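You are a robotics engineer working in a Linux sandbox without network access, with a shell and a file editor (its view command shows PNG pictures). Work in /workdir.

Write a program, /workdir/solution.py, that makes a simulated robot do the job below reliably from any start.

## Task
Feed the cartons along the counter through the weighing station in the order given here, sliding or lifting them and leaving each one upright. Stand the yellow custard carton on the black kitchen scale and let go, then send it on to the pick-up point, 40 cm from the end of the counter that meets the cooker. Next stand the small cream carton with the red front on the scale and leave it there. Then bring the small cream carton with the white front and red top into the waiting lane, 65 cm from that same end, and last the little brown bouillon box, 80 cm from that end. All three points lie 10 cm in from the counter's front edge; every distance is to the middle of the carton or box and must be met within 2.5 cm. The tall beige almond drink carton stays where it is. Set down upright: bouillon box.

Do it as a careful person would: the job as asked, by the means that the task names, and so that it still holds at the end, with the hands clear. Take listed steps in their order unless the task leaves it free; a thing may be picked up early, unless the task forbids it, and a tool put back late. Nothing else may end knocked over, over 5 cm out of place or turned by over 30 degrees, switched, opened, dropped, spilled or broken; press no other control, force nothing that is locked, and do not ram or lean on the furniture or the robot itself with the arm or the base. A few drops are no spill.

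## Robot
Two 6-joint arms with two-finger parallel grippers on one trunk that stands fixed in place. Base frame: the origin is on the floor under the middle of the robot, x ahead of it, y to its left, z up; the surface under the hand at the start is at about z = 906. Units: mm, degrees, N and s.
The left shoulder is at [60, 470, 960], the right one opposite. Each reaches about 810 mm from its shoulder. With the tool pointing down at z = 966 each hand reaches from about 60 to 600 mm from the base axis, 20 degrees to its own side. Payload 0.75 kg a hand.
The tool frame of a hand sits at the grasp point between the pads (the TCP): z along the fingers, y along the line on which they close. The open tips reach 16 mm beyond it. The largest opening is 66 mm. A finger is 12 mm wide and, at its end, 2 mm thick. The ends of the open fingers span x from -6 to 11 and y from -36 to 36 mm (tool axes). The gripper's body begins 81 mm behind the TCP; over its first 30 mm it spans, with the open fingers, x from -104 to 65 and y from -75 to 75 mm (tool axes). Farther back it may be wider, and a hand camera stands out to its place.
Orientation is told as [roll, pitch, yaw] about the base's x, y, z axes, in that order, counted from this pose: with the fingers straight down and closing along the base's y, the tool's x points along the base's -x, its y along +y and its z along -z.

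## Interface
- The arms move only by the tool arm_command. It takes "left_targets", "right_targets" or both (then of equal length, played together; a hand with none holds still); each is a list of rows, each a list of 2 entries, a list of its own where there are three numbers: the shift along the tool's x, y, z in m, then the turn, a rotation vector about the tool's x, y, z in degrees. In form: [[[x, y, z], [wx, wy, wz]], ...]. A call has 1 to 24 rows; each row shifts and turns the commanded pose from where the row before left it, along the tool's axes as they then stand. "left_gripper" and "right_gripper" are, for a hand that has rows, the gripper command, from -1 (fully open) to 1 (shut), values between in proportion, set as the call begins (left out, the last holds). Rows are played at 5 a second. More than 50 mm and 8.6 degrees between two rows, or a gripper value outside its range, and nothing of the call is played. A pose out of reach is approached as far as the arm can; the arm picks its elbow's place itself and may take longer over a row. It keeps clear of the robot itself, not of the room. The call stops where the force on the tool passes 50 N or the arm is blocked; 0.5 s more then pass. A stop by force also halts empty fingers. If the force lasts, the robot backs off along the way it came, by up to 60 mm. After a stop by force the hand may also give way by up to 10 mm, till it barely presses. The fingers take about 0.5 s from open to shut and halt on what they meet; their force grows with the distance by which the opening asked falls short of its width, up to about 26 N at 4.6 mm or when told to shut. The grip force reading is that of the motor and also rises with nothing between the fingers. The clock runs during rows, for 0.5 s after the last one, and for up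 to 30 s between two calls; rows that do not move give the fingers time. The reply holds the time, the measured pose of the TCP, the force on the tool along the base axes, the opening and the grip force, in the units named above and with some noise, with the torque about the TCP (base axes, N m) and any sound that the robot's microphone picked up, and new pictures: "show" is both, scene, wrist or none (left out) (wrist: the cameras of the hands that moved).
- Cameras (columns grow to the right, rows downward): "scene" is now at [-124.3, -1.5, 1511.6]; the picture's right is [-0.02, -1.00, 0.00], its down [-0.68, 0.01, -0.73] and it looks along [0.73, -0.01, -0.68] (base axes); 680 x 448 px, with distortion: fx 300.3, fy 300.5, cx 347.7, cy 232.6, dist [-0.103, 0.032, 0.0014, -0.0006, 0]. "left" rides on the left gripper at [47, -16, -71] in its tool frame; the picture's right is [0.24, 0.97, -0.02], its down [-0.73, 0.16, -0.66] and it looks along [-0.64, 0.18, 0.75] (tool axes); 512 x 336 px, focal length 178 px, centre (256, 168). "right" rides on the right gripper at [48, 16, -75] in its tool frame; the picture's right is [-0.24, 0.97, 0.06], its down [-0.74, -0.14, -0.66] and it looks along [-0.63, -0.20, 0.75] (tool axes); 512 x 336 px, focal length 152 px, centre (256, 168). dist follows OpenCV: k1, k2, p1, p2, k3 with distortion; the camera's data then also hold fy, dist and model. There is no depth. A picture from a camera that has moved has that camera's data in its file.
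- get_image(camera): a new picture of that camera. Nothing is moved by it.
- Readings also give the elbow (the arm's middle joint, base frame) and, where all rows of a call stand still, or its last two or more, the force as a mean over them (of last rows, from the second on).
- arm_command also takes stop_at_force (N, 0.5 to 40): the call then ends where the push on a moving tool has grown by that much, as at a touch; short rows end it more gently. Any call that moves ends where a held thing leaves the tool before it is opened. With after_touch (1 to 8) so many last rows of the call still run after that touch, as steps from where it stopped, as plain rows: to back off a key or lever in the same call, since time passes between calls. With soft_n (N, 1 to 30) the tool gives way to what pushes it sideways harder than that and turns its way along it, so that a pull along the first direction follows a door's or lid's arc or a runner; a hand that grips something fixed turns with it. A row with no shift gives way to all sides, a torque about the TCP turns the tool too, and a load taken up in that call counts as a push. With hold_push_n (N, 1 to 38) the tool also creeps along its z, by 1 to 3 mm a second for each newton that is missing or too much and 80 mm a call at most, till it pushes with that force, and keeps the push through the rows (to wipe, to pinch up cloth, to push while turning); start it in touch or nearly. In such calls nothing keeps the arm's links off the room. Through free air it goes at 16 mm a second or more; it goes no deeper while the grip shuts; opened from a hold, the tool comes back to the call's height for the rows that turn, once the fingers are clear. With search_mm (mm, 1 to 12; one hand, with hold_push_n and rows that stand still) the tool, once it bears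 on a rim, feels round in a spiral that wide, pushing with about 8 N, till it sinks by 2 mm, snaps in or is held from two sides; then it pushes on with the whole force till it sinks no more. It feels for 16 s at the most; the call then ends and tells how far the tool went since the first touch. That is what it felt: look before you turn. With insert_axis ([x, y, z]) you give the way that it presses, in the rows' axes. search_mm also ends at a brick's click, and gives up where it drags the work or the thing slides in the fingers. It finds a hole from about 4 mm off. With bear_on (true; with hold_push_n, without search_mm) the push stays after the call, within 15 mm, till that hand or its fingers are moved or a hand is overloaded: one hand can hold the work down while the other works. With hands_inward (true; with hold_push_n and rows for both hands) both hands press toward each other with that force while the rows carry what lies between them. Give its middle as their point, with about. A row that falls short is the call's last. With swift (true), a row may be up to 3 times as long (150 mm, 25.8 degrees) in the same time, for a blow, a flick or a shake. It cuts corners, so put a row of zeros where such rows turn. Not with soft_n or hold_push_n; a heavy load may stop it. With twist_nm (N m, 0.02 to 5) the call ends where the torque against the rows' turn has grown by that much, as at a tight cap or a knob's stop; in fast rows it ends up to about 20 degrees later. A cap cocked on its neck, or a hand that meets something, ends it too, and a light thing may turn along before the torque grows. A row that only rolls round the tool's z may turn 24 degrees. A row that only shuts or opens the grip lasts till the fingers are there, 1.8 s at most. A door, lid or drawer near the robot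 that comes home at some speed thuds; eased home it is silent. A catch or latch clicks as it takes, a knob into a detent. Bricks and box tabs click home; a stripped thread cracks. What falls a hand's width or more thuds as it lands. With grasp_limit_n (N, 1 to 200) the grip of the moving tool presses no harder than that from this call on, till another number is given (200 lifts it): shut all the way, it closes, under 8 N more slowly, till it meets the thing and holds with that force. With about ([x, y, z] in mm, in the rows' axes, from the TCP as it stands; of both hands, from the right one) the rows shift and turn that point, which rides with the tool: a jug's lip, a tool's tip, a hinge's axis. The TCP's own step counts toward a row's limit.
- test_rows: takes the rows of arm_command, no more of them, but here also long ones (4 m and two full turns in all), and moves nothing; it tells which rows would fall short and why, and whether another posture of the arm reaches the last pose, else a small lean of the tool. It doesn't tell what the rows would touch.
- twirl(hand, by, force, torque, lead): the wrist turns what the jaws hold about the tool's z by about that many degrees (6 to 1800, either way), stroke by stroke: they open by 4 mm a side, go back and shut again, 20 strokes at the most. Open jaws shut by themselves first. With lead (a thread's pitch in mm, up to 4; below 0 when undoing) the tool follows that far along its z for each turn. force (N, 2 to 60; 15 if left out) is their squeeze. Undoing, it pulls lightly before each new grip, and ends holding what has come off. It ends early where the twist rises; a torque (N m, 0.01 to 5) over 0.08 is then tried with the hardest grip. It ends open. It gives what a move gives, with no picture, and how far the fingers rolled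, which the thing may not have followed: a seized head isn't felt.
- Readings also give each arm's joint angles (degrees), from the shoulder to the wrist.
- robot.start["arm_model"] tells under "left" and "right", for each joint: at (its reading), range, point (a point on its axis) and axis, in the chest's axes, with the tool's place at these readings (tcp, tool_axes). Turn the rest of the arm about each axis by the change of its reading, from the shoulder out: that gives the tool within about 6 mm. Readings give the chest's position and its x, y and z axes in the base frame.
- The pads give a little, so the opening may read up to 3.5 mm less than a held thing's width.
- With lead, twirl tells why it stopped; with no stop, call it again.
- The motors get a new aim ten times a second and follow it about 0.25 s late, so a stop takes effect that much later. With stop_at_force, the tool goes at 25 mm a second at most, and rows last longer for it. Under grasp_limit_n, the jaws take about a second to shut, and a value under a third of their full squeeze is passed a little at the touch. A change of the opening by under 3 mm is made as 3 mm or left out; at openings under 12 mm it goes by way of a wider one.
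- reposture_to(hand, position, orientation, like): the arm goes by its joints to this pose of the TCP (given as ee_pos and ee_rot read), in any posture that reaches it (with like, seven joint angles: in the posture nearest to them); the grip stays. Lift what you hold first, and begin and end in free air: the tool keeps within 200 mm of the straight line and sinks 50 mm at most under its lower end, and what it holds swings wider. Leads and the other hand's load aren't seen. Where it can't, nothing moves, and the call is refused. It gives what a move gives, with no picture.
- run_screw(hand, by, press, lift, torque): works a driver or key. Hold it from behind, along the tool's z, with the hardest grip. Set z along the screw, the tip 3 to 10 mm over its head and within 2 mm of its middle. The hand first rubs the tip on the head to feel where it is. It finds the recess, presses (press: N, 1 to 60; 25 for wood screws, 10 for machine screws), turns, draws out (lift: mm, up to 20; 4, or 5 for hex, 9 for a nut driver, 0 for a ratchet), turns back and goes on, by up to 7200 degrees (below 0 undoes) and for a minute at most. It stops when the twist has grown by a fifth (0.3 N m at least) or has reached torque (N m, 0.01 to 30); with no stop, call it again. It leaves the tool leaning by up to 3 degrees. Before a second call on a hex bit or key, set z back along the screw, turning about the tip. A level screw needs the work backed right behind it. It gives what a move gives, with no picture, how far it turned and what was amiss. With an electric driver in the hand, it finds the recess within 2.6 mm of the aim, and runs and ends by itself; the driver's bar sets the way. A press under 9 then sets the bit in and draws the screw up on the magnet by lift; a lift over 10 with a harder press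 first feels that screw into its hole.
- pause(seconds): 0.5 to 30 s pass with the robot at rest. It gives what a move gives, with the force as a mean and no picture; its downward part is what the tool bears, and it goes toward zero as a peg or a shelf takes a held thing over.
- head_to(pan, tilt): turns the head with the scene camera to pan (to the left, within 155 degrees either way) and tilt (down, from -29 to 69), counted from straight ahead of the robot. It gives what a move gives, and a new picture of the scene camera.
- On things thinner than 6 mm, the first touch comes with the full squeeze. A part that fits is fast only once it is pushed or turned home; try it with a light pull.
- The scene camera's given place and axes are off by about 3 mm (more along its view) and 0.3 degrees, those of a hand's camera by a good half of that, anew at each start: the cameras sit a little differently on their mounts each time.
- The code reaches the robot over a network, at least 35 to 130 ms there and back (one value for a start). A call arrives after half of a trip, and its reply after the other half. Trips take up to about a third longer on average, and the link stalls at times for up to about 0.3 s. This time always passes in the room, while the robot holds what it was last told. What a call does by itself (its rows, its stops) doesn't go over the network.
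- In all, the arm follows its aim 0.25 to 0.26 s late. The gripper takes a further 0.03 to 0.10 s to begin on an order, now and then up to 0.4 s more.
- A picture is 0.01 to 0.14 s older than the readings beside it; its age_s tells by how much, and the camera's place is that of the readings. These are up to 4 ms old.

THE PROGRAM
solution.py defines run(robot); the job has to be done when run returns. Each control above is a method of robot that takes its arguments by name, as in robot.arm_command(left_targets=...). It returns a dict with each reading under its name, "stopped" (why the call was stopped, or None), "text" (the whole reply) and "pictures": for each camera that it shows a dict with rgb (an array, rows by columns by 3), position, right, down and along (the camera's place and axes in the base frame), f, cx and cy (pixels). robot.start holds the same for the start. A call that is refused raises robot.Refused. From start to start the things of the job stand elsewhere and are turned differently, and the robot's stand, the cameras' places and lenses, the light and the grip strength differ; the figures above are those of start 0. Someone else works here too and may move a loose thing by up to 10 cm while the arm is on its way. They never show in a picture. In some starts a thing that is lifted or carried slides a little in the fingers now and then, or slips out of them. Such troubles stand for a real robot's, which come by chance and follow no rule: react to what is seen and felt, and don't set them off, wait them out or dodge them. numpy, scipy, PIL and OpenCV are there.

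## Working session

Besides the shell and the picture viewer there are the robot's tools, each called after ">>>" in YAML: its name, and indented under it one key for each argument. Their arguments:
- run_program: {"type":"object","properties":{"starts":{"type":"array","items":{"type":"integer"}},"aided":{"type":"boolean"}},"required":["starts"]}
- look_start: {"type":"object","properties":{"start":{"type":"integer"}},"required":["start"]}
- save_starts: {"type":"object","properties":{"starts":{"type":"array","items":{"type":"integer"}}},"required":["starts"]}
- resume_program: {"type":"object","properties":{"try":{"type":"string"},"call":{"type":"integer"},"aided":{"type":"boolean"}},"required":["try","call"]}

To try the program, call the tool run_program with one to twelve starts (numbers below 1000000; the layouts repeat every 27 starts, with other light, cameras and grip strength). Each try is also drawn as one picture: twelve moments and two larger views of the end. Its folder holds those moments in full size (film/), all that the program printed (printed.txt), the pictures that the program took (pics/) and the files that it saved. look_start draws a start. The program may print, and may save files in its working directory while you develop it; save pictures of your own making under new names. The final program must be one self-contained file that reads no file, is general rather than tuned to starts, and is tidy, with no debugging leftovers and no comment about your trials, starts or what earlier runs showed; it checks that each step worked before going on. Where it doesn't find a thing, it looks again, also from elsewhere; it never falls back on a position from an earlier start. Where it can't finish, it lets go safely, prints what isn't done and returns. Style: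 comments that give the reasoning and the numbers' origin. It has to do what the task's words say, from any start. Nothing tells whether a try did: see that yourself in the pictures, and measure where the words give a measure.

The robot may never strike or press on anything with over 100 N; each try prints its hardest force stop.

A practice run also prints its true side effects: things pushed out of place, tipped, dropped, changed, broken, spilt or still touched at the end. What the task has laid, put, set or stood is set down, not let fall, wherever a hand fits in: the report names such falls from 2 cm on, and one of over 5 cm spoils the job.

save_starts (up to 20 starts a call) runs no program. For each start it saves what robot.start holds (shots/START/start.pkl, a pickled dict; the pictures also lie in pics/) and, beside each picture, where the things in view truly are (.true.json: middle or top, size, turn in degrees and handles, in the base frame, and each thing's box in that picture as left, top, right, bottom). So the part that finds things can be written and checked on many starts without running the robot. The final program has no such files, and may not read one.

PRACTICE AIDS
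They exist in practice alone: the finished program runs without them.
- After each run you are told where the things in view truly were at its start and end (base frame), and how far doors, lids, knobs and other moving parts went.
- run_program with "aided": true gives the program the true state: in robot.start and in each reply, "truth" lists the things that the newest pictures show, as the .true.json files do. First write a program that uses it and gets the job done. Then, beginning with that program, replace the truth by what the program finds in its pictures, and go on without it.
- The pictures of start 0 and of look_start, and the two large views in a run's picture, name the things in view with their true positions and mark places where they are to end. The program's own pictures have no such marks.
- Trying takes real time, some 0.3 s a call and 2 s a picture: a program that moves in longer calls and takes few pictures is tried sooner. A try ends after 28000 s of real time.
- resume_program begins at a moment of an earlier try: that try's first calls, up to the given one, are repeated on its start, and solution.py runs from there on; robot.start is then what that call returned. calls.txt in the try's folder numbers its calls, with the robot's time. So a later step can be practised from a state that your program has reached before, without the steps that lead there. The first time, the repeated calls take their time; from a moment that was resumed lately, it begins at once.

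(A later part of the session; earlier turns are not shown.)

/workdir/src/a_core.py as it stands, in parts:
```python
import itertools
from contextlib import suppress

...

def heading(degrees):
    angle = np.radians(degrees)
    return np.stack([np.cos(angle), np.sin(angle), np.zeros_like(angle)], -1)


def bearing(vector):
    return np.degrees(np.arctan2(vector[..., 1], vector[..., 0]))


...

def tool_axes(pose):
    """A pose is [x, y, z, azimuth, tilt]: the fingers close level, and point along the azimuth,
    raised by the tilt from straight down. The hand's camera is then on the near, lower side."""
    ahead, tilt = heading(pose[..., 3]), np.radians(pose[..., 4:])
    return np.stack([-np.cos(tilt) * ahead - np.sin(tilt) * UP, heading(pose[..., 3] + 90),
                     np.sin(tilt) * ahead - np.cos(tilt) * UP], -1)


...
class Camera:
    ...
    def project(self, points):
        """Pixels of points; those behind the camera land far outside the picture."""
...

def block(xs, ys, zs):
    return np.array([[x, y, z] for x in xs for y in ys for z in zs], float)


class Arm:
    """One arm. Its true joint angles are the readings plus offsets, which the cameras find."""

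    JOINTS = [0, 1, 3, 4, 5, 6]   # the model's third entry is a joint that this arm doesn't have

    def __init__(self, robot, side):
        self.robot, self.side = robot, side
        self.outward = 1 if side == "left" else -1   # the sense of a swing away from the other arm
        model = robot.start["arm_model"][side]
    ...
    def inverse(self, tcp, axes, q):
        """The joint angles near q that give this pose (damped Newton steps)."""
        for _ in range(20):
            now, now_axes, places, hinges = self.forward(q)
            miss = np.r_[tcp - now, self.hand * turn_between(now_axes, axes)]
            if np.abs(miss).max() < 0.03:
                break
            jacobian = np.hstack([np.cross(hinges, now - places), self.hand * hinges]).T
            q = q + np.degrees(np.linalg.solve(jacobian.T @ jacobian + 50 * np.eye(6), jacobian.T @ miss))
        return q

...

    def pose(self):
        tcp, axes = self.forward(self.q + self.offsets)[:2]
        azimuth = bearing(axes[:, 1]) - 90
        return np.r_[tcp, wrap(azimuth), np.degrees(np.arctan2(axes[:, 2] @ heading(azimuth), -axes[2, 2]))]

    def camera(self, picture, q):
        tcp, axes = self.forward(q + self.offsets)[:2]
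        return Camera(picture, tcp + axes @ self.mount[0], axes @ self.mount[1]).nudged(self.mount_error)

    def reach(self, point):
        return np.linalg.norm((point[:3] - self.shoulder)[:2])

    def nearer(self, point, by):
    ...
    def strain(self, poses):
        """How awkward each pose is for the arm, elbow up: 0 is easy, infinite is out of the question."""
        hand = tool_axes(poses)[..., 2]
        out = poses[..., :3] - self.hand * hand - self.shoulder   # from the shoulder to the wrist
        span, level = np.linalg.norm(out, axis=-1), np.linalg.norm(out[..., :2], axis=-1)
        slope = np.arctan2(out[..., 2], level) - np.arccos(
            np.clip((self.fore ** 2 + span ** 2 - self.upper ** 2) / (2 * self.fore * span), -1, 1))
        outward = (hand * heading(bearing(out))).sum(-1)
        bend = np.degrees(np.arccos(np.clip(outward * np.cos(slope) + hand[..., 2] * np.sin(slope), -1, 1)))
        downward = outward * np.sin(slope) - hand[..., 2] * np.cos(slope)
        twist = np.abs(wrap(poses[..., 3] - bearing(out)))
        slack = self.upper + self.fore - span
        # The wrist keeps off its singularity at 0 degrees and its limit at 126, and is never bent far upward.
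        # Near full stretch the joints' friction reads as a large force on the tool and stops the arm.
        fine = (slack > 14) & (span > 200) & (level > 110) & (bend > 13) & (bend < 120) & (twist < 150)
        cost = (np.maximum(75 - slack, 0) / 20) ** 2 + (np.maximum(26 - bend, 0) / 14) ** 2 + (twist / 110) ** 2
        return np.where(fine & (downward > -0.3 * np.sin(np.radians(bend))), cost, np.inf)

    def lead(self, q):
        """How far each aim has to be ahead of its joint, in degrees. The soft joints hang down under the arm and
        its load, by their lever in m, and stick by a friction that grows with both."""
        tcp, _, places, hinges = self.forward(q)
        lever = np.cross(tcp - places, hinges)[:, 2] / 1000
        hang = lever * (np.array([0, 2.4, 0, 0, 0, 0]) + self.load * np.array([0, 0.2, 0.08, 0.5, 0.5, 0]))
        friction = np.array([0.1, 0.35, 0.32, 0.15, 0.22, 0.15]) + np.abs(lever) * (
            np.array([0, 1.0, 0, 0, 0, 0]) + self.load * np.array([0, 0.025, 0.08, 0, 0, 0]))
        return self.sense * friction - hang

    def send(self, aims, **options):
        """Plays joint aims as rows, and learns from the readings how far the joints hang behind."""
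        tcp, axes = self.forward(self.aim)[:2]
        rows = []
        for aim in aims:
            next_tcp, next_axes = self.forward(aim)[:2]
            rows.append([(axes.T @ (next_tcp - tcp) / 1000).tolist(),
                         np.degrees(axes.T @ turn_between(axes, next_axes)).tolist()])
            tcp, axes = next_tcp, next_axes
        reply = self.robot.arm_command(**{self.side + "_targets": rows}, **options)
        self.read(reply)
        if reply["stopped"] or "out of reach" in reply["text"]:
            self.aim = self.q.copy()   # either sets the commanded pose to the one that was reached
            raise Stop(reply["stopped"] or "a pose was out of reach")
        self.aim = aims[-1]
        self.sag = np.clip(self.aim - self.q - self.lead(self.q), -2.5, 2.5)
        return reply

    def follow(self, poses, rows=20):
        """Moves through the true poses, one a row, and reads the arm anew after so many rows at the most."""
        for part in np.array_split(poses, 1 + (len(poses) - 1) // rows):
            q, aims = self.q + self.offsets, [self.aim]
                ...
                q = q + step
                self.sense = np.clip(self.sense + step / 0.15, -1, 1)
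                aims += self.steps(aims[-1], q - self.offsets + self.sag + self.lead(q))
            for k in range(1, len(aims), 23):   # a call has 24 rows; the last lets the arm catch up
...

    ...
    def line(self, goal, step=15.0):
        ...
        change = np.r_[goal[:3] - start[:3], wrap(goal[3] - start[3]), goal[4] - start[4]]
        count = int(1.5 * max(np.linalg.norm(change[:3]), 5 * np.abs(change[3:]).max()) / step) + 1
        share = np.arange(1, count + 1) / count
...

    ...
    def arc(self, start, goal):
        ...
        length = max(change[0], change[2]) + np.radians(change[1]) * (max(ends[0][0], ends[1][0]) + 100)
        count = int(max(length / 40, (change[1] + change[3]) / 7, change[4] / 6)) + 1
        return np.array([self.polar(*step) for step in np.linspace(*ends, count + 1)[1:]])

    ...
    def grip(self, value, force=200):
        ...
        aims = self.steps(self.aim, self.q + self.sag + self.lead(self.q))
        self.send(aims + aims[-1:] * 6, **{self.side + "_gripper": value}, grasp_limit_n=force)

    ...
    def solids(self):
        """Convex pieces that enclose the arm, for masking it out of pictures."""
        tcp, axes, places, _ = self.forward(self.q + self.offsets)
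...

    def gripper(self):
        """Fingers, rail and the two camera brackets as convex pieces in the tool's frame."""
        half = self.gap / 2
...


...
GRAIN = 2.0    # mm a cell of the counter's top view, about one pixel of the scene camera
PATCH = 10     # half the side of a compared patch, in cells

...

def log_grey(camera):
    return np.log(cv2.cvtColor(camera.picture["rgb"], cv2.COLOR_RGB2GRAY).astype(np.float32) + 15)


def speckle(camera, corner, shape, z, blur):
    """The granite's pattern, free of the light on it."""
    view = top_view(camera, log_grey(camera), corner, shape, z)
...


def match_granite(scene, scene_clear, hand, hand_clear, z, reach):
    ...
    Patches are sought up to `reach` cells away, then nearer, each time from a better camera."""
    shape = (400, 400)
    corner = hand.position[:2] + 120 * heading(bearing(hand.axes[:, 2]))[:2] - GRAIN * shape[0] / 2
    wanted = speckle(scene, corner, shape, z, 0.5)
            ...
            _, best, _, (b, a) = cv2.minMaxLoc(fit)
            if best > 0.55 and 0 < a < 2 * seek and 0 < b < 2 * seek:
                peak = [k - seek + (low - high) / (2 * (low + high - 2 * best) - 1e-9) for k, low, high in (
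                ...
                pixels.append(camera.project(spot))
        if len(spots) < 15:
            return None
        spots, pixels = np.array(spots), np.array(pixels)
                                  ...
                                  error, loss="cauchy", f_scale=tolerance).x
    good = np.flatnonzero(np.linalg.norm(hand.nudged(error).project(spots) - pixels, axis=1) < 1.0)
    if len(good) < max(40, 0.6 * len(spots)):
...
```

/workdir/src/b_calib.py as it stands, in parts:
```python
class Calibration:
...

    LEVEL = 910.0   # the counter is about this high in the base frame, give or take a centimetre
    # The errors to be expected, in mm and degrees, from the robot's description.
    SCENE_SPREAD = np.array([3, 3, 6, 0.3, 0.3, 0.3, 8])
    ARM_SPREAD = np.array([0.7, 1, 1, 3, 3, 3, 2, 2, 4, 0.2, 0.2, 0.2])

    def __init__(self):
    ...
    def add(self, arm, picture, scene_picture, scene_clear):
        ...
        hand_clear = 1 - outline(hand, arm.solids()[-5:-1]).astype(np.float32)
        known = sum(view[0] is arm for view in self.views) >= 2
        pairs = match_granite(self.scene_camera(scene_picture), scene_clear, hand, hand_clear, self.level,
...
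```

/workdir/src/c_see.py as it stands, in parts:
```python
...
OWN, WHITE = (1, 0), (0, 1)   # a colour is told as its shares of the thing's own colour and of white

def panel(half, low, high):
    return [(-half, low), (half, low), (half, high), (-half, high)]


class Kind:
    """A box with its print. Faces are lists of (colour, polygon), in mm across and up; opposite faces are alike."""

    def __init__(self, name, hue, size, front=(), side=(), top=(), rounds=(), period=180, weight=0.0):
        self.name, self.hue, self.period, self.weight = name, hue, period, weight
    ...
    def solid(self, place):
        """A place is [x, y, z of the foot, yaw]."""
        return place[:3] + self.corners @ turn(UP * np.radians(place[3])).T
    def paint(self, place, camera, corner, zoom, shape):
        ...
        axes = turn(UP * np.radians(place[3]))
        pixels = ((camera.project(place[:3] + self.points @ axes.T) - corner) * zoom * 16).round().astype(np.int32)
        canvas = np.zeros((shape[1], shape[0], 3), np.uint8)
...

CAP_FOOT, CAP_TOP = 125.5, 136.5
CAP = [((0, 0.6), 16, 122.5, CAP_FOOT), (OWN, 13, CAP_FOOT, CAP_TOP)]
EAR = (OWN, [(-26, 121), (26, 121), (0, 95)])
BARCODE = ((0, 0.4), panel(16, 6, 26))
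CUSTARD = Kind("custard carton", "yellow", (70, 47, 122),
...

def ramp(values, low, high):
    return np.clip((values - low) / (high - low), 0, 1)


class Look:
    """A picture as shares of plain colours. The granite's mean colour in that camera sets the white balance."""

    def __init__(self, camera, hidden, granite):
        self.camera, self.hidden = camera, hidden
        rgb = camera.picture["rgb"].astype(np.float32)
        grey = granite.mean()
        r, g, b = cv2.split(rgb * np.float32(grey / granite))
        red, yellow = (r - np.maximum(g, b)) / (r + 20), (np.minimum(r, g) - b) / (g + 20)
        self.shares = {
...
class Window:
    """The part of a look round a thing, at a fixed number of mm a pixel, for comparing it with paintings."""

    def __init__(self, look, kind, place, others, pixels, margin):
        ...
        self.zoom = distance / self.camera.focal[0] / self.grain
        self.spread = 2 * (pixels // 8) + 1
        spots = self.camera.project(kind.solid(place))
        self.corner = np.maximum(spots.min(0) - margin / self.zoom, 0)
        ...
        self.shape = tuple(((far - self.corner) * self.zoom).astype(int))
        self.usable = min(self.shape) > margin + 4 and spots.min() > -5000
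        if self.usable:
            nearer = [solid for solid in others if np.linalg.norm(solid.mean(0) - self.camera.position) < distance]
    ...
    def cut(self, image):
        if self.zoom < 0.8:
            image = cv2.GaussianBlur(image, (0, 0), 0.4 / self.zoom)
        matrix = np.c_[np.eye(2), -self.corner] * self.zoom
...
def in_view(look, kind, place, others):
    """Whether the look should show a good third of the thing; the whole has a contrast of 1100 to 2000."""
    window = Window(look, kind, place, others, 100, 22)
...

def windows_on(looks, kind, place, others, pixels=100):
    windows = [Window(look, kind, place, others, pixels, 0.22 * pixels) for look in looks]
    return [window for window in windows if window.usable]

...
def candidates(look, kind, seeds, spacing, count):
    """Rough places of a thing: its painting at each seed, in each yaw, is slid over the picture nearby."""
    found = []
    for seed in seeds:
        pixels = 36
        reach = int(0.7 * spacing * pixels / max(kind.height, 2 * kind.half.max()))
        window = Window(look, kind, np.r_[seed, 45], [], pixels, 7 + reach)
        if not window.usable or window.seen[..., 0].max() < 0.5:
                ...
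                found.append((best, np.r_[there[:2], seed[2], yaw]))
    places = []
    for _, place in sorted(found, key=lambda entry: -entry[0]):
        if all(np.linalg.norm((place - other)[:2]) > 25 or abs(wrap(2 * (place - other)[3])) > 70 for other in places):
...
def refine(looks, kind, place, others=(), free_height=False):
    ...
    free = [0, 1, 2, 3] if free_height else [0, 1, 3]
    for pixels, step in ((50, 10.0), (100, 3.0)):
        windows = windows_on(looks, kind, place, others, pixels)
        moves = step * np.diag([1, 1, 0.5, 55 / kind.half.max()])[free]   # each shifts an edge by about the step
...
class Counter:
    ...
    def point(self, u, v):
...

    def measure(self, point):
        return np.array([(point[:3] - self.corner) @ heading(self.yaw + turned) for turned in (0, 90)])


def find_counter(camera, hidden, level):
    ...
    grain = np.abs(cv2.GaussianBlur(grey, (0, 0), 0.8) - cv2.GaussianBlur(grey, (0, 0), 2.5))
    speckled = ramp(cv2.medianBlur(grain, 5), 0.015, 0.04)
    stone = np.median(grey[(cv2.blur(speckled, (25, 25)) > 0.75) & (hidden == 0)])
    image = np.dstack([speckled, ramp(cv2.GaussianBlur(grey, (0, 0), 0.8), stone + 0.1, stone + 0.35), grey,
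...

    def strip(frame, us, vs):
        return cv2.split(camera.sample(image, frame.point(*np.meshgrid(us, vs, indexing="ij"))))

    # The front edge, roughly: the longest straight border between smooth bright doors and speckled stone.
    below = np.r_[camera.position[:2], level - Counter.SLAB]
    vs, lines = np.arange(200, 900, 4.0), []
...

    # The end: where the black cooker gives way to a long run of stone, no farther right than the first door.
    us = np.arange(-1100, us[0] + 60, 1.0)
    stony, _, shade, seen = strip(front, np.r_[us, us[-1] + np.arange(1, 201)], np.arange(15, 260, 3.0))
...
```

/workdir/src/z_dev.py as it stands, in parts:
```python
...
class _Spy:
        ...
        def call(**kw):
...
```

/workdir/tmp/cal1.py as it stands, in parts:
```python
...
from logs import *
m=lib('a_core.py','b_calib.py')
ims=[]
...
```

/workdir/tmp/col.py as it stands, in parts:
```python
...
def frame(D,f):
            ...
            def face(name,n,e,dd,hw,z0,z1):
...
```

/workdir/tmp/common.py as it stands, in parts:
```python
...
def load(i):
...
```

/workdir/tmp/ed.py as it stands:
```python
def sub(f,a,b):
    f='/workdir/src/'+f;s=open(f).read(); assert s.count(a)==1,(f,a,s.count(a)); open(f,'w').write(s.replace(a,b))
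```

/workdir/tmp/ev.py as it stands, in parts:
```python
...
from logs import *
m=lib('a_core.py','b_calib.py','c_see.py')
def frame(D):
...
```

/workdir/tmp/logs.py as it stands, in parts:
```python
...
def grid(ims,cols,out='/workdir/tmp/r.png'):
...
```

>>> run_program:
  starts: [0,1,6]

```text
start 0: the program ran to its end; ended at 212 s after 85 calls; force stops 0; side effects: cream carton tipped; cream carton was dropped, not set down; picture: runs/023_start0/film.png
truly, at the start (base frame, mm): custard carton middle [501.0, -180.0, 972.0], turned -93.0 degrees; kitchen scale pan top [598.0, -10.0, 923.0], turned -94.0 degrees; counter worktop top [573.0, -10.0, 906.0], turned -90.0 degrees; light cream carton middle [506.0, -311.0, 972.0], turned -34.0 degrees; light cream carton middle [479.0, -391.0, 972.0], turned -8.0 degrees; bouillon box middle [397.0, -451.0, 941.0], turned -90.0 degrees; lid middle [479.0, -391.0, 1036.0], turned -8.0 degrees; lid middle [506.0, -311.0, 1036.0], turned -34.0 degrees; saucepan lid middle [412.0, 700.0, 1041.0], turned 0.0 degrees; lid middle [501.0, -180.0, 1036.0], turned -93.0 degrees; saucepan middle [496.0, 700.0, 974.0], turned 0.0 degrees; blender speed dial middle [625.0, -361.0, 990.0], turned to 0.0 degrees (shut 0.0, open 120.0); cooker oven dial middle [249.0, 619.0, 828.0], turned to 0.0 degrees (shut 0.0, open 260.0); blender jug middle [688.0, -434.0, 1158.0], turned -124.0 degrees; blender lid middle [702.0, -413.0, 1268.0], turned -124.0 degrees; wooden spatula middle [699.0, 417.0, 1063.0], turned 159.0 degrees
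truly, at the end (base frame, mm): custard carton middle [362.0, 127.0, 972.0], turned -86.0 degrees; kitchen scale pan top [598.0, -10.0, 923.0], turned -94.0 degrees; counter worktop top [573.0, -10.0, 906.0], turned -90.0 degrees; light cream carton middle [542.0, -213.0, 933.0], turned 2.0 degrees; light cream carton middle [479.0, -391.0, 972.0], turned -8.0 degrees; bouillon box middle [397.0, -451.0, 941.0], turned -90.0 degrees; mug middle [76.0, -820.0, 953.0], turned -25.0 degrees; saucepan lid middle [412.0, 700.0, 1041.0], turned 0.0 degrees; sponge middle [-127.0, -732.0, 922.0]; saucepan middle [496.0, 700.0, 974.0], turned 0.0 degrees; cooker oven dial middle [249.0, 619.0, 828.0], turned to 0.0 degrees (shut 0.0, open 260.0); kettle lid middle [13.0, -1022.0, 1120.0], turned to -0.0 degrees (shut 0.0, open 82.0); kettle switch middle [-39.0, -925.0, 943.0], turned to 0.0 degrees (shut 0.0, open 14.0); cooker front right knob middle [248.0, 735.0, 828.0], turned to 0.0 degrees (shut 0.0, open 160.0); kettle middle [-15.0, -1022.0, 1019.0], turned -180.0 degrees; cooker back right knob middle [248.0, 852.0, 828.0], turned to 0.0 degrees (shut 0.0, open 160.0)
truly, parts that move: blender speed dial turns from 0 (shut) to 120 (open) degrees: 0 at the start, 0 to 0 on the way, 0 at the end; cooker oven dial turns from 0 (shut) to 260 (open) degrees: 0 at the start, 0 to 0 on the way, 0 at the end; cooker front right knob turns from 0 (shut) to 160 (open) degrees: 0 at the start, 0 to 0 on the way, 0 at the end; cooker back right knob turns from 0 (shut) to 160 (open) degrees: 0 at the start, 0 to 0 on the way, 0 at the end; microwave door turns from 0 (shut) to 100 (open) degrees: 0 at the start, 0 to 0 on the way, 0 at the end; kitchen scale tare button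 slides from 0 (shut) to 2 (open) mm: -0 at the start, -0 to -0 on the way, -0 at the end; top counter drawer slides from 0 (shut) to 475 (open) mm: 0 at the start, 0 to 0 on the way, 0 at the end; kettle lid turns from 0 (shut) to 82 (open) degrees: -0 at the start, -0 to -0 on the way, -0 at the end
opening over the edge red-fronted cream carton 10.481185124518845
The right arm stopped while moving the red-fronted cream carton: test drop
Stopped: not found standing: red-fronted cream carton.
Not done: red-fronted cream carton to the scale.
Not done: white-fronted cream carton to the point 650 mm from the cooker.
Not done: bouillon box to the point 800 mm from the cooker.

start 1: the program ran to its end; ended at 145 s after 48 calls; force stops 0; side effects: passata carton tipped; passata carton was dropped, not set down; picture: runs/023_start1/film.png
truly, at the start (base frame, mm): custard carton middle [531.0, -215.0, 968.0], turned -98.0 degrees; kitchen scale pan top [623.0, -43.0, 920.0], turned -92.0 degrees; counter worktop top [564.0, -112.0, 902.0], turned -91.0 degrees; light cream carton middle [548.0, -318.0, 968.0], turned -54.0 degrees; light cream carton middle [493.0, -411.0, 968.0], turned 46.0 degrees; bouillon box middle [362.0, -462.0, 938.0], turned -91.0 degrees; saucepan lid middle [423.0, 602.0, 1037.0], turned -1.0 degrees; lid middle [493.0, -411.0, 1033.0], turned 46.0 degrees; saucepan middle [506.0, 600.0, 971.0], turned -1.0 degrees; lid middle [548.0, -318.0, 1033.0], turned -54.0 degrees; lid middle [531.0, -215.0, 1033.0], turned -98.0 degrees; blender speed dial middle [543.0, -558.0, 986.0], turned to 0.0 degrees (shut 0.0, open 120.0); cooker oven dial middle [258.0, 525.0, 825.0], turned to 0.0 degrees (shut 0.0,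 open 260.0); blender jug middle [635.0, -531.0, 1154.0], turned -59.0 degrees; blender lid middle [622.0, -510.0, 1264.0], turned -59.0 degrees; blender middle [622.0, -510.0, 977.0], turned -59.0 degrees
truly, at the end (base frame, mm): custard carton middle [597.0, -260.0, 939.0], turned 102.0 degrees; kitchen scale pan top [623.0, -43.0, 920.0], turned -92.0 degrees; counter worktop top [564.0, -112.0, 902.0], turned -91.0 degrees; light cream carton middle [547.0, -319.0, 968.0], turned -56.0 degrees; light cream carton middle [493.0, -411.0, 968.0], turned 46.0 degrees; bouillon box middle [362.0, -462.0, 938.0], turned -91.0 degrees; saucepan lid middle [423.0, 602.0, 1037.0], turned -1.0 degrees; mug middle [-25.0, -811.0, 949.0], turned -44.0 degrees; saucepan middle [506.0, 600.0, 971.0], turned -1.0 degrees; cooker front right knob middle [260.0, 642.0, 825.0], turned to 0.0 degrees (shut 0.0, open 160.0); cooker oven dial middle [258.0, 525.0, 825.0], turned to 0.0 degrees (shut 0.0, open 260.0); cooker back right knob middle [263.0, 758.0, 825.0], turned to 0.0 degrees (shut 0.0, open 160.0); sponge middle [-190.0, -825.0, 918.0]; kettle switch middle [-72.0, -1011.0, 940.0], turned to 0.0 degrees (shut 0.0, open 14.0); cooker back left knob middle [266.0, 874.0, 825.0], turned to 0.0 degrees (shut 0.0, open 160.0)
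truly, parts that move: blender speed dial turns from 0 (shut) to 120 (open) degrees: 0 at the start, 0 to 0 on the way, 0 at the end; cooker oven dial turns from 0 (shut) to 260 (open) degrees: 0 at the start, 0 to 0 on the way, 0 at the end; cooker front right knob turns from 0 (shut) to 160 (open) degrees: 0 at the start, 0 to 0 on the way, 0 at the end; cooker back right knob turns from 0 (shut) to 160 (open) degrees: 0 at the start, 0 to 0 on the way, 0 at the end; cooker back left knob turns from 0 (shut) to 160 (open) degrees: 0 at the start, 0 to 0 on the way, 0 at the end; kitchen scale tare button slides from 0 (shut) to 2 (open) mm: -0 at the start, -0 to -0 on the way, -0 at the end; kettle switch turns from 0 (shut) to 14 (open) degrees: 0 at the start, 0 to 0 on the way, 0 at the end
opening over the edge custard carton 16.17365524759002
The right arm stopped while moving the custard carton: test drop
Stopped: not found standing: custard carton.
Not done: custard carton to the scale.
Not done: custard carton to the point 400 mm from the cooker.
Not done: red-fronted cream carton to the scale.
Not done: white-fronted cream carton to the point 650 mm from the cooker.
Not done: bouillon box to the point 800 mm from the cooker.

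start 6: the program ran to its end; ended at 142 s after 45 calls; force stops 0; side effects: passata carton tipped; passata carton was dropped, not set down; picture: runs/023_start6/film.png
truly, at the start (base frame, mm): custard carton middle [489.0, -244.0, 975.0], turned -75.0 degrees; kitchen scale pan top [603.0, -64.0, 926.0], turned -81.0 degrees; counter worktop top [565.0, -121.0, 908.0], turned -95.0 degrees; light cream carton middle [467.0, -383.0, 975.0], turned -14.0 degrees; light cream carton middle [432.0, -463.0, 975.0], turned 130.0 degrees; bouillon box middle [325.0, -490.0, 944.0], turned -95.0 degrees; lid middle [432.0, -463.0, 1039.0], turned 130.0 degrees; lid middle [467.0, -383.0, 1039.0], turned -14.0 degrees; saucepan lid middle [475.0, 601.0, 1043.0], turned -5.0 degrees; saucepan middle [558.0, 593.0, 977.0], turned -5.0 degrees; lid middle [489.0, -244.0, 1039.0], turned -75.0 degrees; blender speed dial middle [520.0, -501.0, 993.0], turned to 0.0 degrees (shut 0.0, open 120.0); cooker oven dial middle [304.0, 537.0, 831.0], turned to 0.0 degrees (shut 0.0, open 260.0); blender jug middle [582.0, -575.0, 1161.0], turned -125.0 degrees; blender lid middle [597.0, -554.0, 1270.0], turned -125.0 degrees; blender middle [597.0, -554.0, 983.0], turned -125.0 degrees
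truly, at the end (base frame, mm): custard carton middle [587.0, -262.0, 945.0], turned 129.0 degrees; kitchen scale pan top [603.0, -64.0, 926.0], turned -81.0 degrees; counter worktop top [565.0, -121.0, 908.0], turned -95.0 degrees; light cream carton middle [467.0, -383.0, 975.0], turned -14.0 degrees; light cream carton middle [432.0, -463.0, 975.0], turned 130.0 degrees; bouillon box middle [325.0, -490.0, 944.0], turned -95.0 degrees; mug middle [-41.0, -756.0, 956.0], turned 1.0 degrees; saucepan lid middle [475.0, 601.0, 1043.0], turned -5.0 degrees; saucepan middle [558.0, 593.0, 977.0], turned -5.0 degrees; cooker front right knob middle [315.0, 652.0, 831.0], turned to 0.0 degrees (shut 0.0, open 160.0); cooker oven dial middle [304.0, 537.0, 831.0], turned to 0.0 degrees (shut 0.0, open 260.0); cooker back right knob middle [326.0, 768.0, 831.0], turned to 0.0 degrees (shut 0.0, open 160.0); sponge middle [-240.0, -778.0, 924.0]; kettle switch middle [-135.0, -972.0, 946.0], turned to 0.0 degrees (shut 0.0, open 14.0); kettle lid middle [-92.0, -1074.0, 1123.0], turned to -0.0 degrees (shut 0.0, open 82.0)
truly, parts that move: blender speed dial turns from 0 (shut) to 120 (open) degrees: 0 at the start, 0 to 0 on the way, 0 at the end; cooker oven dial turns from 0 (shut) to 260 (open) degrees: 0 at the start, 0 to 0 on the way, 0 at the end; cooker front right knob turns from 0 (shut) to 160 (open) degrees: 0 at the start, 0 to 0 on the way, 0 at the end; cooker back right knob turns from 0 (shut) to 160 (open) degrees: 0 at the start, 0 to 0 on the way, 0 at the end; kitchen scale tare button slides from 0 (shut) to 2 (open) mm: -0 at the start, -0 to -0 on the way, -0 at the end; top counter drawer slides from 0 (shut) to 475 (open) mm: 0 at the start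, 0 to 0 on the way, 0 at the end; kettle switch turns from 0 (shut) to 14 (open) degrees: 0 at the start, 0 to 0 on the way, 0 at the end; kettle lid turns from 0 (shut) to 82 (open) degrees: -0 at the start, -0 to -0 on the way, -0 at the end
opening over the edge custard carton 7.74528509859249
The right arm stopped while moving the custard carton: test drop
Stopped: not found standing: custard carton.
Not done: custard carton to the scale.
Not done: custard carton to the point 400 mm from the cooker.
Not done: red-fronted cream carton to the scale.
Not done: white-fronted cream carton to the point 650 mm from the cooker.
Not done: bouillon box to the point 800 mm from the cooker.
```

```bash
cd /workdir && cp -r src src_bak_$(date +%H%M) && cat tmp/pl2.py && python3 - <<'EOF'
import json,glob,pickle
import numpy as np
zs=[]
for s in range(27):
    f=glob.glob(f'/workdir/shots/{s}/pics/*scene*.true.json')[0]
    d=json.load(open(f)); d=d if isinstance(d,list) else d.get('things',d)
    if s==0:
        for t in d: print({k:v for k,v in t.items() if k not in('box',)})
    zs+= [t['top'][2] for t in d if 'worktop' in t['name']]
print(sorted(zs))
d=pickle.load(open('/workdir/shots/0/start.pkl','rb')); print(d['arm_model']['right']['range'])
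EOF
```

```text
from pl import *
import multiprocessing as mp
def job(i):
    A,F,P,pan=world(i);pl=m.Planner(F,P);out=f'{i:2d}:';t0=time.process_time();fees={A[1]:0,A[0]:1.5};tot=np.zeros(2)
    onpan=lambda a:a.nearer(pan,np.clip(a.reach(pan)-670,0,14));S=P[m.SCALE];tare=pan+55*m.heading(S[3])-104*m.heading(S[3]+90)
    for k,gf in((m.CUSTARD,onpan),(m.CUSTARD,lambda a:F.point(400,100)),(m.RED_CREAM,onpan),(m.WHITE_CREAM,lambda a:F.point(650,100)),(m.BOUILLON,lambda a:F.point(800,100))):
        for leg in range(4):
            try: mv=pl.plan(fees,k,gf,True)
            except m.Trouble as e: out+=' FAIL';break
            a=mv.arm;fees[a]=0;feet,az=pl.route(mv,pl.slid(a,P[k]))
            t=np.linspace(0,len(feet)-1,300);f=np.stack([np.interp(t,range(len(feet)),feet[:,j]) for j in range(3)],-1);yaw=P[k][3]+np.interp(t,range(len(feet)),az-az[0])
            ds=np.linalg.norm(np.diff(f[:,:2],axis=0),axis=1).mean()
            b=m.distance_beside(f,S,m.SCALE.half);edge=((b>0)&(b<k.half.mean()*1.2)).sum()*ds
            tb=sum(m.distance_beside(tare,np.r_[p,y],k.half)<12 for p,y in zip(f,yaw))*ds;tot+=edge,tb
            out+=f" {a.side[0]}{mv.tilt} c{pl.carry_cost(mv,P[k]):.1f}"+(f' e{edge:.0f}' if edge else '')+(f' T{tb:.0f}' if tb else '')+('' if np.allclose(mv.via,(P[k][:3]+mv.goal)/2) else 'V')+('H' if mv.lift>50 else '')
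            P[k]=np.r_[mv.goal,P[k][3]+mv.azimuths[1]-mv.azimuths[0]]
            if np.allclose(mv.goal,gf(a)): break
        out+=' |'
    return out+f' {time.process_time()-t0:.0f}s',tot
R=mp.Pool(2).map(job,range(27),1)
if len(sys.argv)>1: print('\n'.join(r[0] for r in R))
print(np.mean([r[1] for r in R],0),sum(r[1][1]>0 for r in R),sum('FAIL' in r[0] for r in R),sum(r[0].count(' c') for r in R))
{'name': 'custard carton', 'centre': [501.0, -180.0, 972.0], 'size': [75.0, 47.0, 133.0], 'yaw': -93.0, 'tilt': 0, 'foot_top_z': [905.0, 1038.0]}
{'name': 'kitchen scale pan', 'top': [598.0, -10.0, 923.0], 'size': [146.0, 140.0], 'yaw': -94.0}
{'name': 'counter worktop', 'top': [573.0, -10.0, 906.0], 'size': [1072.0, 596.0], 'yaw': -90.0}
{'name': 'light cream carton', 'centre': [506.0, -311.0, 972.0], 'size': [57.0, 57.0, 133.0], 'yaw': -34.0, 'tilt': 0, 'foot_top_z': [905.0, 1038.0]}
{'name': 'light cream carton', 'centre': [479.0, -391.0, 972.0], 'size': [57.0, 57.0, 133.0], 'yaw': -8.0, 'tilt': 0, 'foot_top_z': [905.0, 1038.0]}
{'name': 'bouillon box', 'centre': [397.0, -451.0, 941.0], 'size': [88.0, 24.0, 72.0], 'yaw': -90.0, 'tilt': 0, 'foot_top_z': [905.0, 977.0]}
{'name': 'lid', 'centre': [479.0, -391.0, 1036.0], 'size': [27.0, 27.0, 11.0], 'yaw': -8.0, 'tilt': 0, 'foot_top_z': [1031.0, 1042.0]}
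{'name': 'lid', 'centre': [506.0, -311.0, 1036.0], 'size': [27.0, 27.0, 11.0], 'yaw': -34.0, 'tilt': 0, 'foot_top_z': [1031.0, 1042.0]}
{'name': 'saucepan lid', 'centre': [412.0, 700.0, 1041.0], 'size': [180.0, 180.0, 58.0], 'yaw': 0.0, 'tilt': 0, 'foot_top_z': [1012.0, 1070.0], 'handles': [[412.0, 700.0, 1064.0]]}
{'name': 'lid', 'centre': [501.0, -180.0, 1036.0], 'size': [27.0, 27.0, 11.0], 'yaw': -93.0, 'tilt': 0, 'foot_top_z': [1031.0, 1042.0]}
{'name': 'saucepan', 'centre': [496.0, 700.0, 974.0], 'size': [344.0, 178.0, 97.0], 'yaw': 0.0, 'tilt': 0, 'foot_top_z': [925.0, 1023.0], 'handles': [[605.0, 701.0, 1011.0]]}
{'name': 'blender speed dial', 'centre': [625.0, -361.0, 990.0], 'handles': [[626.0, -362.0, 990.0]], 'moves': 'turns', 'axis': [0.83, -0.56, -0.06], 'pivot': [634.0, -368.0, 989.0], 'now': 0.0, 'shut_open': [0.0, 120.0]}
{'name': 'cooker oven dial', 'centre': [249.0, 619.0, 828.0], 'handles': [[249.0, 619.0, 828.0]], 'moves': 'turns', 'axis': [1.0, 0.0, 0.0], 'pivot': [263.0, 619.0, 828.0], 'now': 0.0, 'shut_open': [0.0, 260.0]}
{'name': 'blender jug', 'centre': [688.0, -434.0, 1158.0], 'size': [190.0, 136.0, 205.0], 'yaw': -124.0, 'tilt': 0, 'foot_top_z': [1055.0, 1261.0], 'handles': [[641.0, -503.0, 1183.0]]}
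{'name': 'blender lid', 'centre': [702.0, -413.0, 1268.0], 'size': [148.0, 144.0, 39.0], 'yaw': -124.0, 'tilt': 0, 'foot_top_z': [1248.0, 1287.0], 'handles': [[702.0, -413.0, 1281.0]]}
{'name': 'wooden spatula', 'centre': [699.0, 417.0, 1063.0], 'size': [297.0, 57.0, 11.0], 'yaw': 159.0, 'tilt': 92, 'foot_top_z': [912.0, 1214.0], 'handles': [[706.0, 414.0, 1002.0]]}
[902.0, 903.0, 904.0, 904.0, 905.0, 906.0, 908.0, 909.0, 909.0, 910.0, 910.0, 910.0, 911.0, 912.0, 914.0, 915.0, 916.0, 916.0, 916.0, 916.0, 917.0, 918.0, 918.0, 918.0, 920.0]
[[-175.0, 175.0], [-104.0, 70.0], [0.0, 0.0], [2.0, 178.0], [-175.0, 175.0], [-105.0, 126.0], [-175.0, 175.0]]
```

View /workdir/runs/023_start0/film.png

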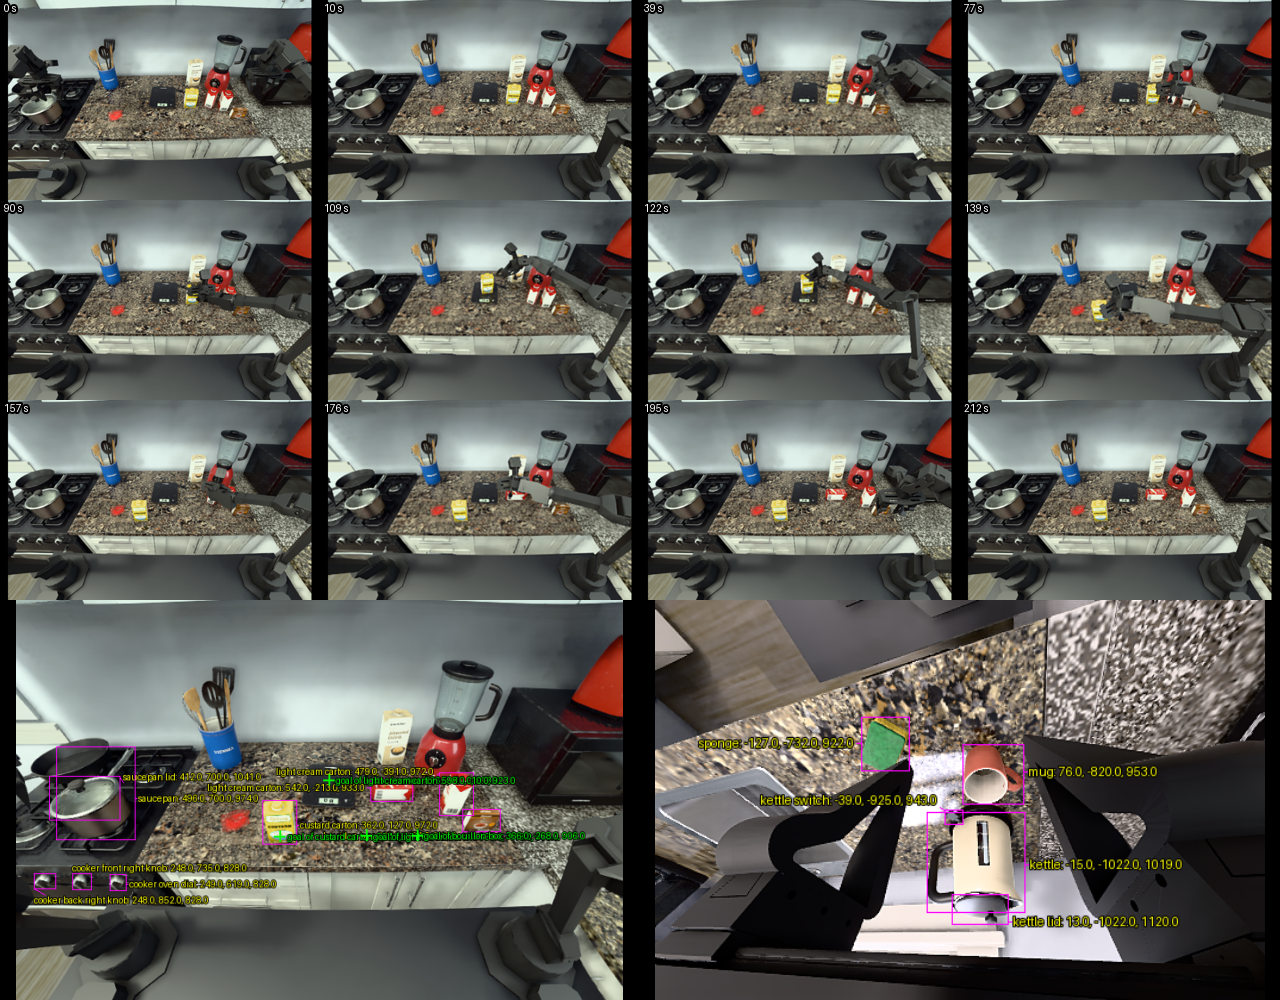

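```bash
cd /workdir/tmp && cat > e1.py <<'EOF'
from ed import sub
F='a_core.py'
sub(F,'''import itertools
from''','''"""Feeds the cartons along the counter through the weighing station.

The arms are soft and their readings are some degrees off, which makes centimetres at the fingers. So the program
first calibrates cameras and arm on the counter's speckled granite, which both the head and the hands can see. It
finds the counter's front edge and end, and finds each thing by comparing a painted model of it with the pictures.

Each step is then a loop: plan a move, look again from close by, grip, carry low, set down, let go, and look where
the thing stands. The loop ends only when the thing is seen at its goal, so a missed grip, a slip or a thing that
someone has moved all lead to a new move from what is seen.

Units are mm, degrees and N, in the robot's base frame.
"""

import itertools
from''')
sub(F,'''def heading(degrees):
''','''def heading(degrees):
    """The level unit vector in that direction."""
''')
sub(F,'''def bearing(vector):
''','''def bearing(vector):
    """The direction of a vector, seen from above."""
''')
sub(F,'''def tool_axes(pose):''','''def ramp(values, low, high):
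    """0 at low and 1 at high, with a straight slope between them."""
    return np.clip((values - low) / (high - low), 0, 1)


def block(xs, ys, zs):
    """The points of a grid."""
    return np.array([[x, y, z] for x in xs for y in ys for z in zs], float)


def tool_axes(pose):''')
sub(F,'''def block(xs, ys, zs):
    return np.array([[x, y, z] for x in xs for y in ys for z in zs], float)


class Arm:''','class Arm:')
sub(F,'''            if np.abs(miss).max() < 0.03:
''','''            if np.abs(miss).max() < 0.03:   # well under the 0.1 mm to which poses are read
''')
sub(F,'''    def pose(self):
''','''    def pose(self):
        """Where the hand truly is, as far as the calibration knows."""
''')
sub(F,'''    def camera(self, picture, q):
''','''    def camera(self, picture, q):
        """The hand's camera as it truly stood when the joints read q."""
''')
sub(F,'''    def reach(self, point):
''','''    def reach(self, point):
        """The level distance of a point from the shoulder."""
''')
sub(F,'''        slope = np.arctan2(out[..., 2], level) - np.arccos(
''','''        slope = np.arctan2(out[..., 2], level) - np.arccos(   # of the forearm, by the law of cosines
''')
sub(F,'''        # The wrist keeps off its singularity at 0 degrees and its limit at 126, and is never bent far upward.
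        # Near full stretch the joints' friction reads as a large force on the tool and stops the arm.
        fine = (slack > 14) & (span > 200) & (level > 110) & (bend > 13) & (bend < 120) & (twist < 150)
''','''        # The arm keeps off its singular postures (stretched, folded, wrist over the shoulder, wrist straight) and
        # off the wrist's limits in the arm model (126 degrees of bend, 175 of roll). It never bends far upward.
        fine = (slack > 14) & (span > 200) & (level > 110) & (bend > 13) & (bend < 120) & (twist < 150)
        # In the last tenth of the stretch, the joints' friction reads as an ever larger force on the tool.
''')
sub(F,'''        """How far each aim has to be ahead of its joint, in degrees. The soft joints hang down under the arm and
        its load, by their lever in m, and stick by a friction that grows with both."""
''','''        """How far each aim has to be ahead of its joint, in degrees. The soft joints hang down under the arm and
        its load, and stick by a friction that grows with both. The figures are this make of arm's lag of reading
        behind aim, joint by joint: in degrees, degrees per m of lever, and degrees per N m of load. They need
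        only be roughly right, as `send` measures the rest after every call."""
''')
sub(F,'''        self.sag = np.clip(self.aim - self.q - self.lead(self.q), -2.5, 2.5)
''','''        # The limit keeps the aim from winding up against something that the hand touches.
        self.sag = np.clip(self.aim - self.q - self.lead(self.q), -2.5, 2.5)
''')
sub(F,'''                self.sense = np.clip(self.sense + step / 0.15, -1, 1)
''','''                self.sense = np.clip(self.sense + step / 0.15, -1, 1)   # a tiny step doesn't flip the whole friction
''')
sub(F,'''        count = int(1.5 * max(''','''        # The ease peaks at 1.5 times the mean speed, and a degree swings the wrist's housing by about 5 mm.
        count = int(1.5 * max(''')
sub(F,'''        count = int(max(length / 40, (change[1] + change[3]) / 7, change[4] / 6)) + 1
''','''        count = int(max(length / 40, (change[1] + change[3]) / 7, change[4] / 6)) + 1   # a fifth under a row's limits
''')
sub(F,'''        self.send(aims + aims[-1:] * 6, **''','''        # Under a force limit the jaws take about a second, so six rows stand still.
        self.send(aims + aims[-1:] * 6, **''')
sub(F,'''        """Convex pieces that enclose the arm, for masking it out of pictures."""''',
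 '''        """Convex pieces that enclose the arm, for masking it out of pictures; the radii are those of its links."""''')
sub(F,'''        """Fingers, rail and the two camera brackets as convex pieces in the tool's frame."""''',
 '''        """The two tapering fingers, their rail, the body behind it and the camera, as convex pieces in the tool's
        frame: the measures in the robot's description, with a few mm to spare."""''')
sub(F,'''PATCH = 10     # half the side of a compared patch, in cells''','''PATCH = 10     # half the side of a compared patch, in cells: 42 mm hold enough speckles to be told apart''')
sub(F,'''def log_grey(camera):
''','''def log_grey(camera):
    """Brightness on a scale where light and shade only add a constant; the 15 tames the grain in the dark."""
''')
sub(F,'''    """The granite's pattern, free of the light on it."""''','''    """The granite's pattern, free of the light on it: whatever is coarser than 6 cells is taken off."""''')
sub(F,'''    shape = (400, 400)
''','''    shape = (400, 400)   # 80 cm square, round a point a little ahead of the hand
''')
sub(F,'''            if best > 0.55 and 0 < a''','''            # A clear peak inside the searched square counts; a parabola places it between the cells.
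            if best > 0.55 and 0 < a''')
sub(F,'''        if len(spots) < 15:
''','''        if len(spots) < 15:   # too few to fix the camera's six unknowns and outvote wrong matches
''')
sub(F,'''    good = np.flatnonzero(np.linalg.norm(hand''','''    # Chance matches don't agree on one camera to within a pixel. Every view gives 40 spots, so all weigh the same.
    good = np.flatnonzero(np.linalg.norm(hand''')

F='b_calib.py'
sub(F,'''    LEVEL = 910.0   # the counter is about this high in the base frame, give or take a centimetre
    # The errors to be expected, in mm and degrees, from the robot's description.
    SCENE_SPREAD = np.array([3, 3, 6, 0.3, 0.3, 0.3, 8])
    ARM_SPREAD = np.array([0.7, 1, 1, 3, 3, 3, 2, 2, 4, 0.2, 0.2, 0.2])
''','''    LEVEL = 910.0   # only a first guess: the surface is given as 91 cm high, give or take one
    # The errors to be expected, in mm and degrees, from the robot's description.
    SCENE_SPREAD = np.array([3, 3, 6, 0.3, 0.3, 0.3, 8])                   # camera's shift and turn, counter's height
    ARM_SPREAD = np.array([0.7, 1, 1, 3, 3, 3, 2, 2, 4, 0.2, 0.2, 0.2])    # six joints, camera's shift and turn
''')
sub(F,'''        known = sum(''','''        # The 6 degrees by which a hand may be off shift its view by up to 30 cells; after two views it is far less.
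        known = sum(''')

F='c_see.py'
sub(F,'''def ramp(values, low, high):
    return np.clip((values - low) / (high - low), 0, 1)


''','')
sub(F,'''def panel(half, low, high):
''','''def panel(half, low, high):
    """A rectangle in the middle of a face."""
''')
sub(F,'''    """A box with its print. Faces are lists of (colour, polygon), in mm across and up; opposite faces are alike."""
''','''    """A box with its print. Faces are lists of (colour, polygon), in mm across and up; opposite faces are alike.
    Rounds are upright cylinders, (colour, radius, low, high). After a turn by `period` the thing looks the same."""
''')
sub(F,'''        """A place is [x, y, z of the foot, yaw]."""''','''        """The corners of the thing at a place, which is [x, y, z of the foot, yaw]."""''')
sub(F,'''        pixels = ((camera.project(place[:3] + self.points''','''        # OpenCV takes the corners in sixteenths of a pixel.
        pixels = ((camera.project(place[:3] + self.points''')
sub(F,'''CAP_FOOT, CAP_TOP = 125.5, 136.5
CAP = [((0, 0.6), 16, 122.5, CAP_FOOT), (OWN, 13, CAP_FOOT, CAP_TOP)]
EAR = (OWN, [(-26, 121), (26, 121), (0, 95)])
''','''# Sizes (width, depth, height) and the larger fields of the print are measured on the products. The weights are
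# those of the full packs. Sizes may differ by some percent, so the last look before a grip also fits the height.
CAP_FOOT, CAP_TOP = 125.5, 136.5
CAP = [((0, 0.6), 16, 122.5, CAP_FOOT), (OWN, 13, CAP_FOOT, CAP_TOP)]   # the spout's flange and the screw cap
EAR = (OWN, [(-26, 121), (26, 121), (0, 95)])                           # the top's corner, folded down the side
''')
sub(F,'''        red, yellow = (r - np.maximum(g, b))''','''        # Redness and yellowness are ratios, so shade doesn't change them. Each ramp runs from the granite's value,
        # or from that of the nearest other print, to the value of the print itself: brown is a weak red with some
        # yellow, beige is bright and nearly grey, and black has none of the granite's bright speckles.
        red, yellow = (r - np.maximum(g, b))''')
sub(F,'''    """The part of a look round a thing, at a fixed number of mm a pixel, for comparing it with paintings."""
''','''    """The part of a look round a thing, scaled so that the thing is `pixels` long, for comparing it with paintings.
    What the arms or nearer things hide is left out of the comparison."""
''')
sub(F,'''        self.spread = 2 * (pixels // 8) + 1
''','''        self.spread = 2 * (pixels // 8) + 1   # borders count up to an eighth of the thing to either side
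''')
sub(F,'''        self.usable = min(self.shape) > margin + 4 and spots.min() > -5000
''','''        self.usable = min(self.shape) > margin + 4 and spots.min() > -5000   # in the picture, not behind the camera
''')
sub(F,'''        if self.zoom < 0.8:
''','''        if self.zoom < 0.8:   # shrinking without a blur would alias the granite's speckles
''')
sub(F,'''    """Whether the look should show a good third of the thing; the whole has a contrast of 1100 to 2000."""''',
'''    """Whether the look should show a good third of the thing; a whole painting has a contrast of 1100 to 2000."""''')
sub(F,'''def windows_on(looks, kind, place, others, pixels=100):
''','''def windows_on(looks, kind, place, others, pixels=100):
    """The looks' windows on a thing, with a margin for the blur and for the fit to move in."""
''')
sub(F,'''    """Rough places of a thing: its painting at each seed, in each yaw, is slid over the picture nearby."""
    found = []
    for seed in seeds:
        pixels = 36
        reach = int(0.7 * spacing * pixels / max(kind.height, 2 * kind.half.max()))
''','''    """Rough places of a thing: its painting at each seed, in each yaw, is slid over the picture nearby."""
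    pixels = 36   # about what a carton spans in the scene camera
    reach = int(0.7 * spacing * pixels / max(kind.height, 2 * kind.half.max()))   # half the diagonal between seeds
    found = []
    for seed in seeds:
''')
sub(F,'''    places = []
    for _, place in sorted(found''','''    places = []   # those within 25 mm and 35 degrees of a better one would be refined to the same place
    for _, place in sorted(found''')
sub(F,'''    for pixels, step in ((50, 10.0), (100, 3.0)):
''','''    for pixels, step in ((50, 10.0), (100, 3.0)):   # coarse, then fine
''')
sub(F,'''    def measure(self, point):
''','''    def measure(self, point):
        """The u and v of a point."""
''')
sub(F,'''    speckled = ramp(cv2.medianBlur(grain, 5), 0.015, 0.04)
''','''    speckled = ramp(cv2.medianBlur(grain, 5), 0.015, 0.04)   # from the camera's own grain to that of the granite
''')
sub(F,'''    def strip(frame, us, vs):
''','''    def strip(frame, us, vs):
        """How speckled, bright, light and visible the picture is on a grid in that frame."""
''')
sub(F,'''    # The front edge, roughly: the longest straight border between smooth bright doors and speckled stone.
''','''    # The front edge, roughly: the longest straight border between smooth bright doors and speckled stone,
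    # 20 to 90 cm away and up to 70 degrees askew. A vote is a centimetre of such a border.
''')
sub(F,'''    # The end: where the black cooker gives way to a long run of stone, no farther right than the first door.
''','''    # The end: where the black cooker gives way to 20 cm of stone, no farther right than the first door. The step
    # in lightness is taken over 25 mm to be sure and over 5 mm to be sharp; a perfect one scores 2.
''')
EOF
python3 e1.py && cd .. && awk 'length>120{print FILENAME": "FNR": "length}' src/[a-e]_*.py
```

```text
src/d_plan.py: 112: 124
src/e_job.py: 364: 122
```

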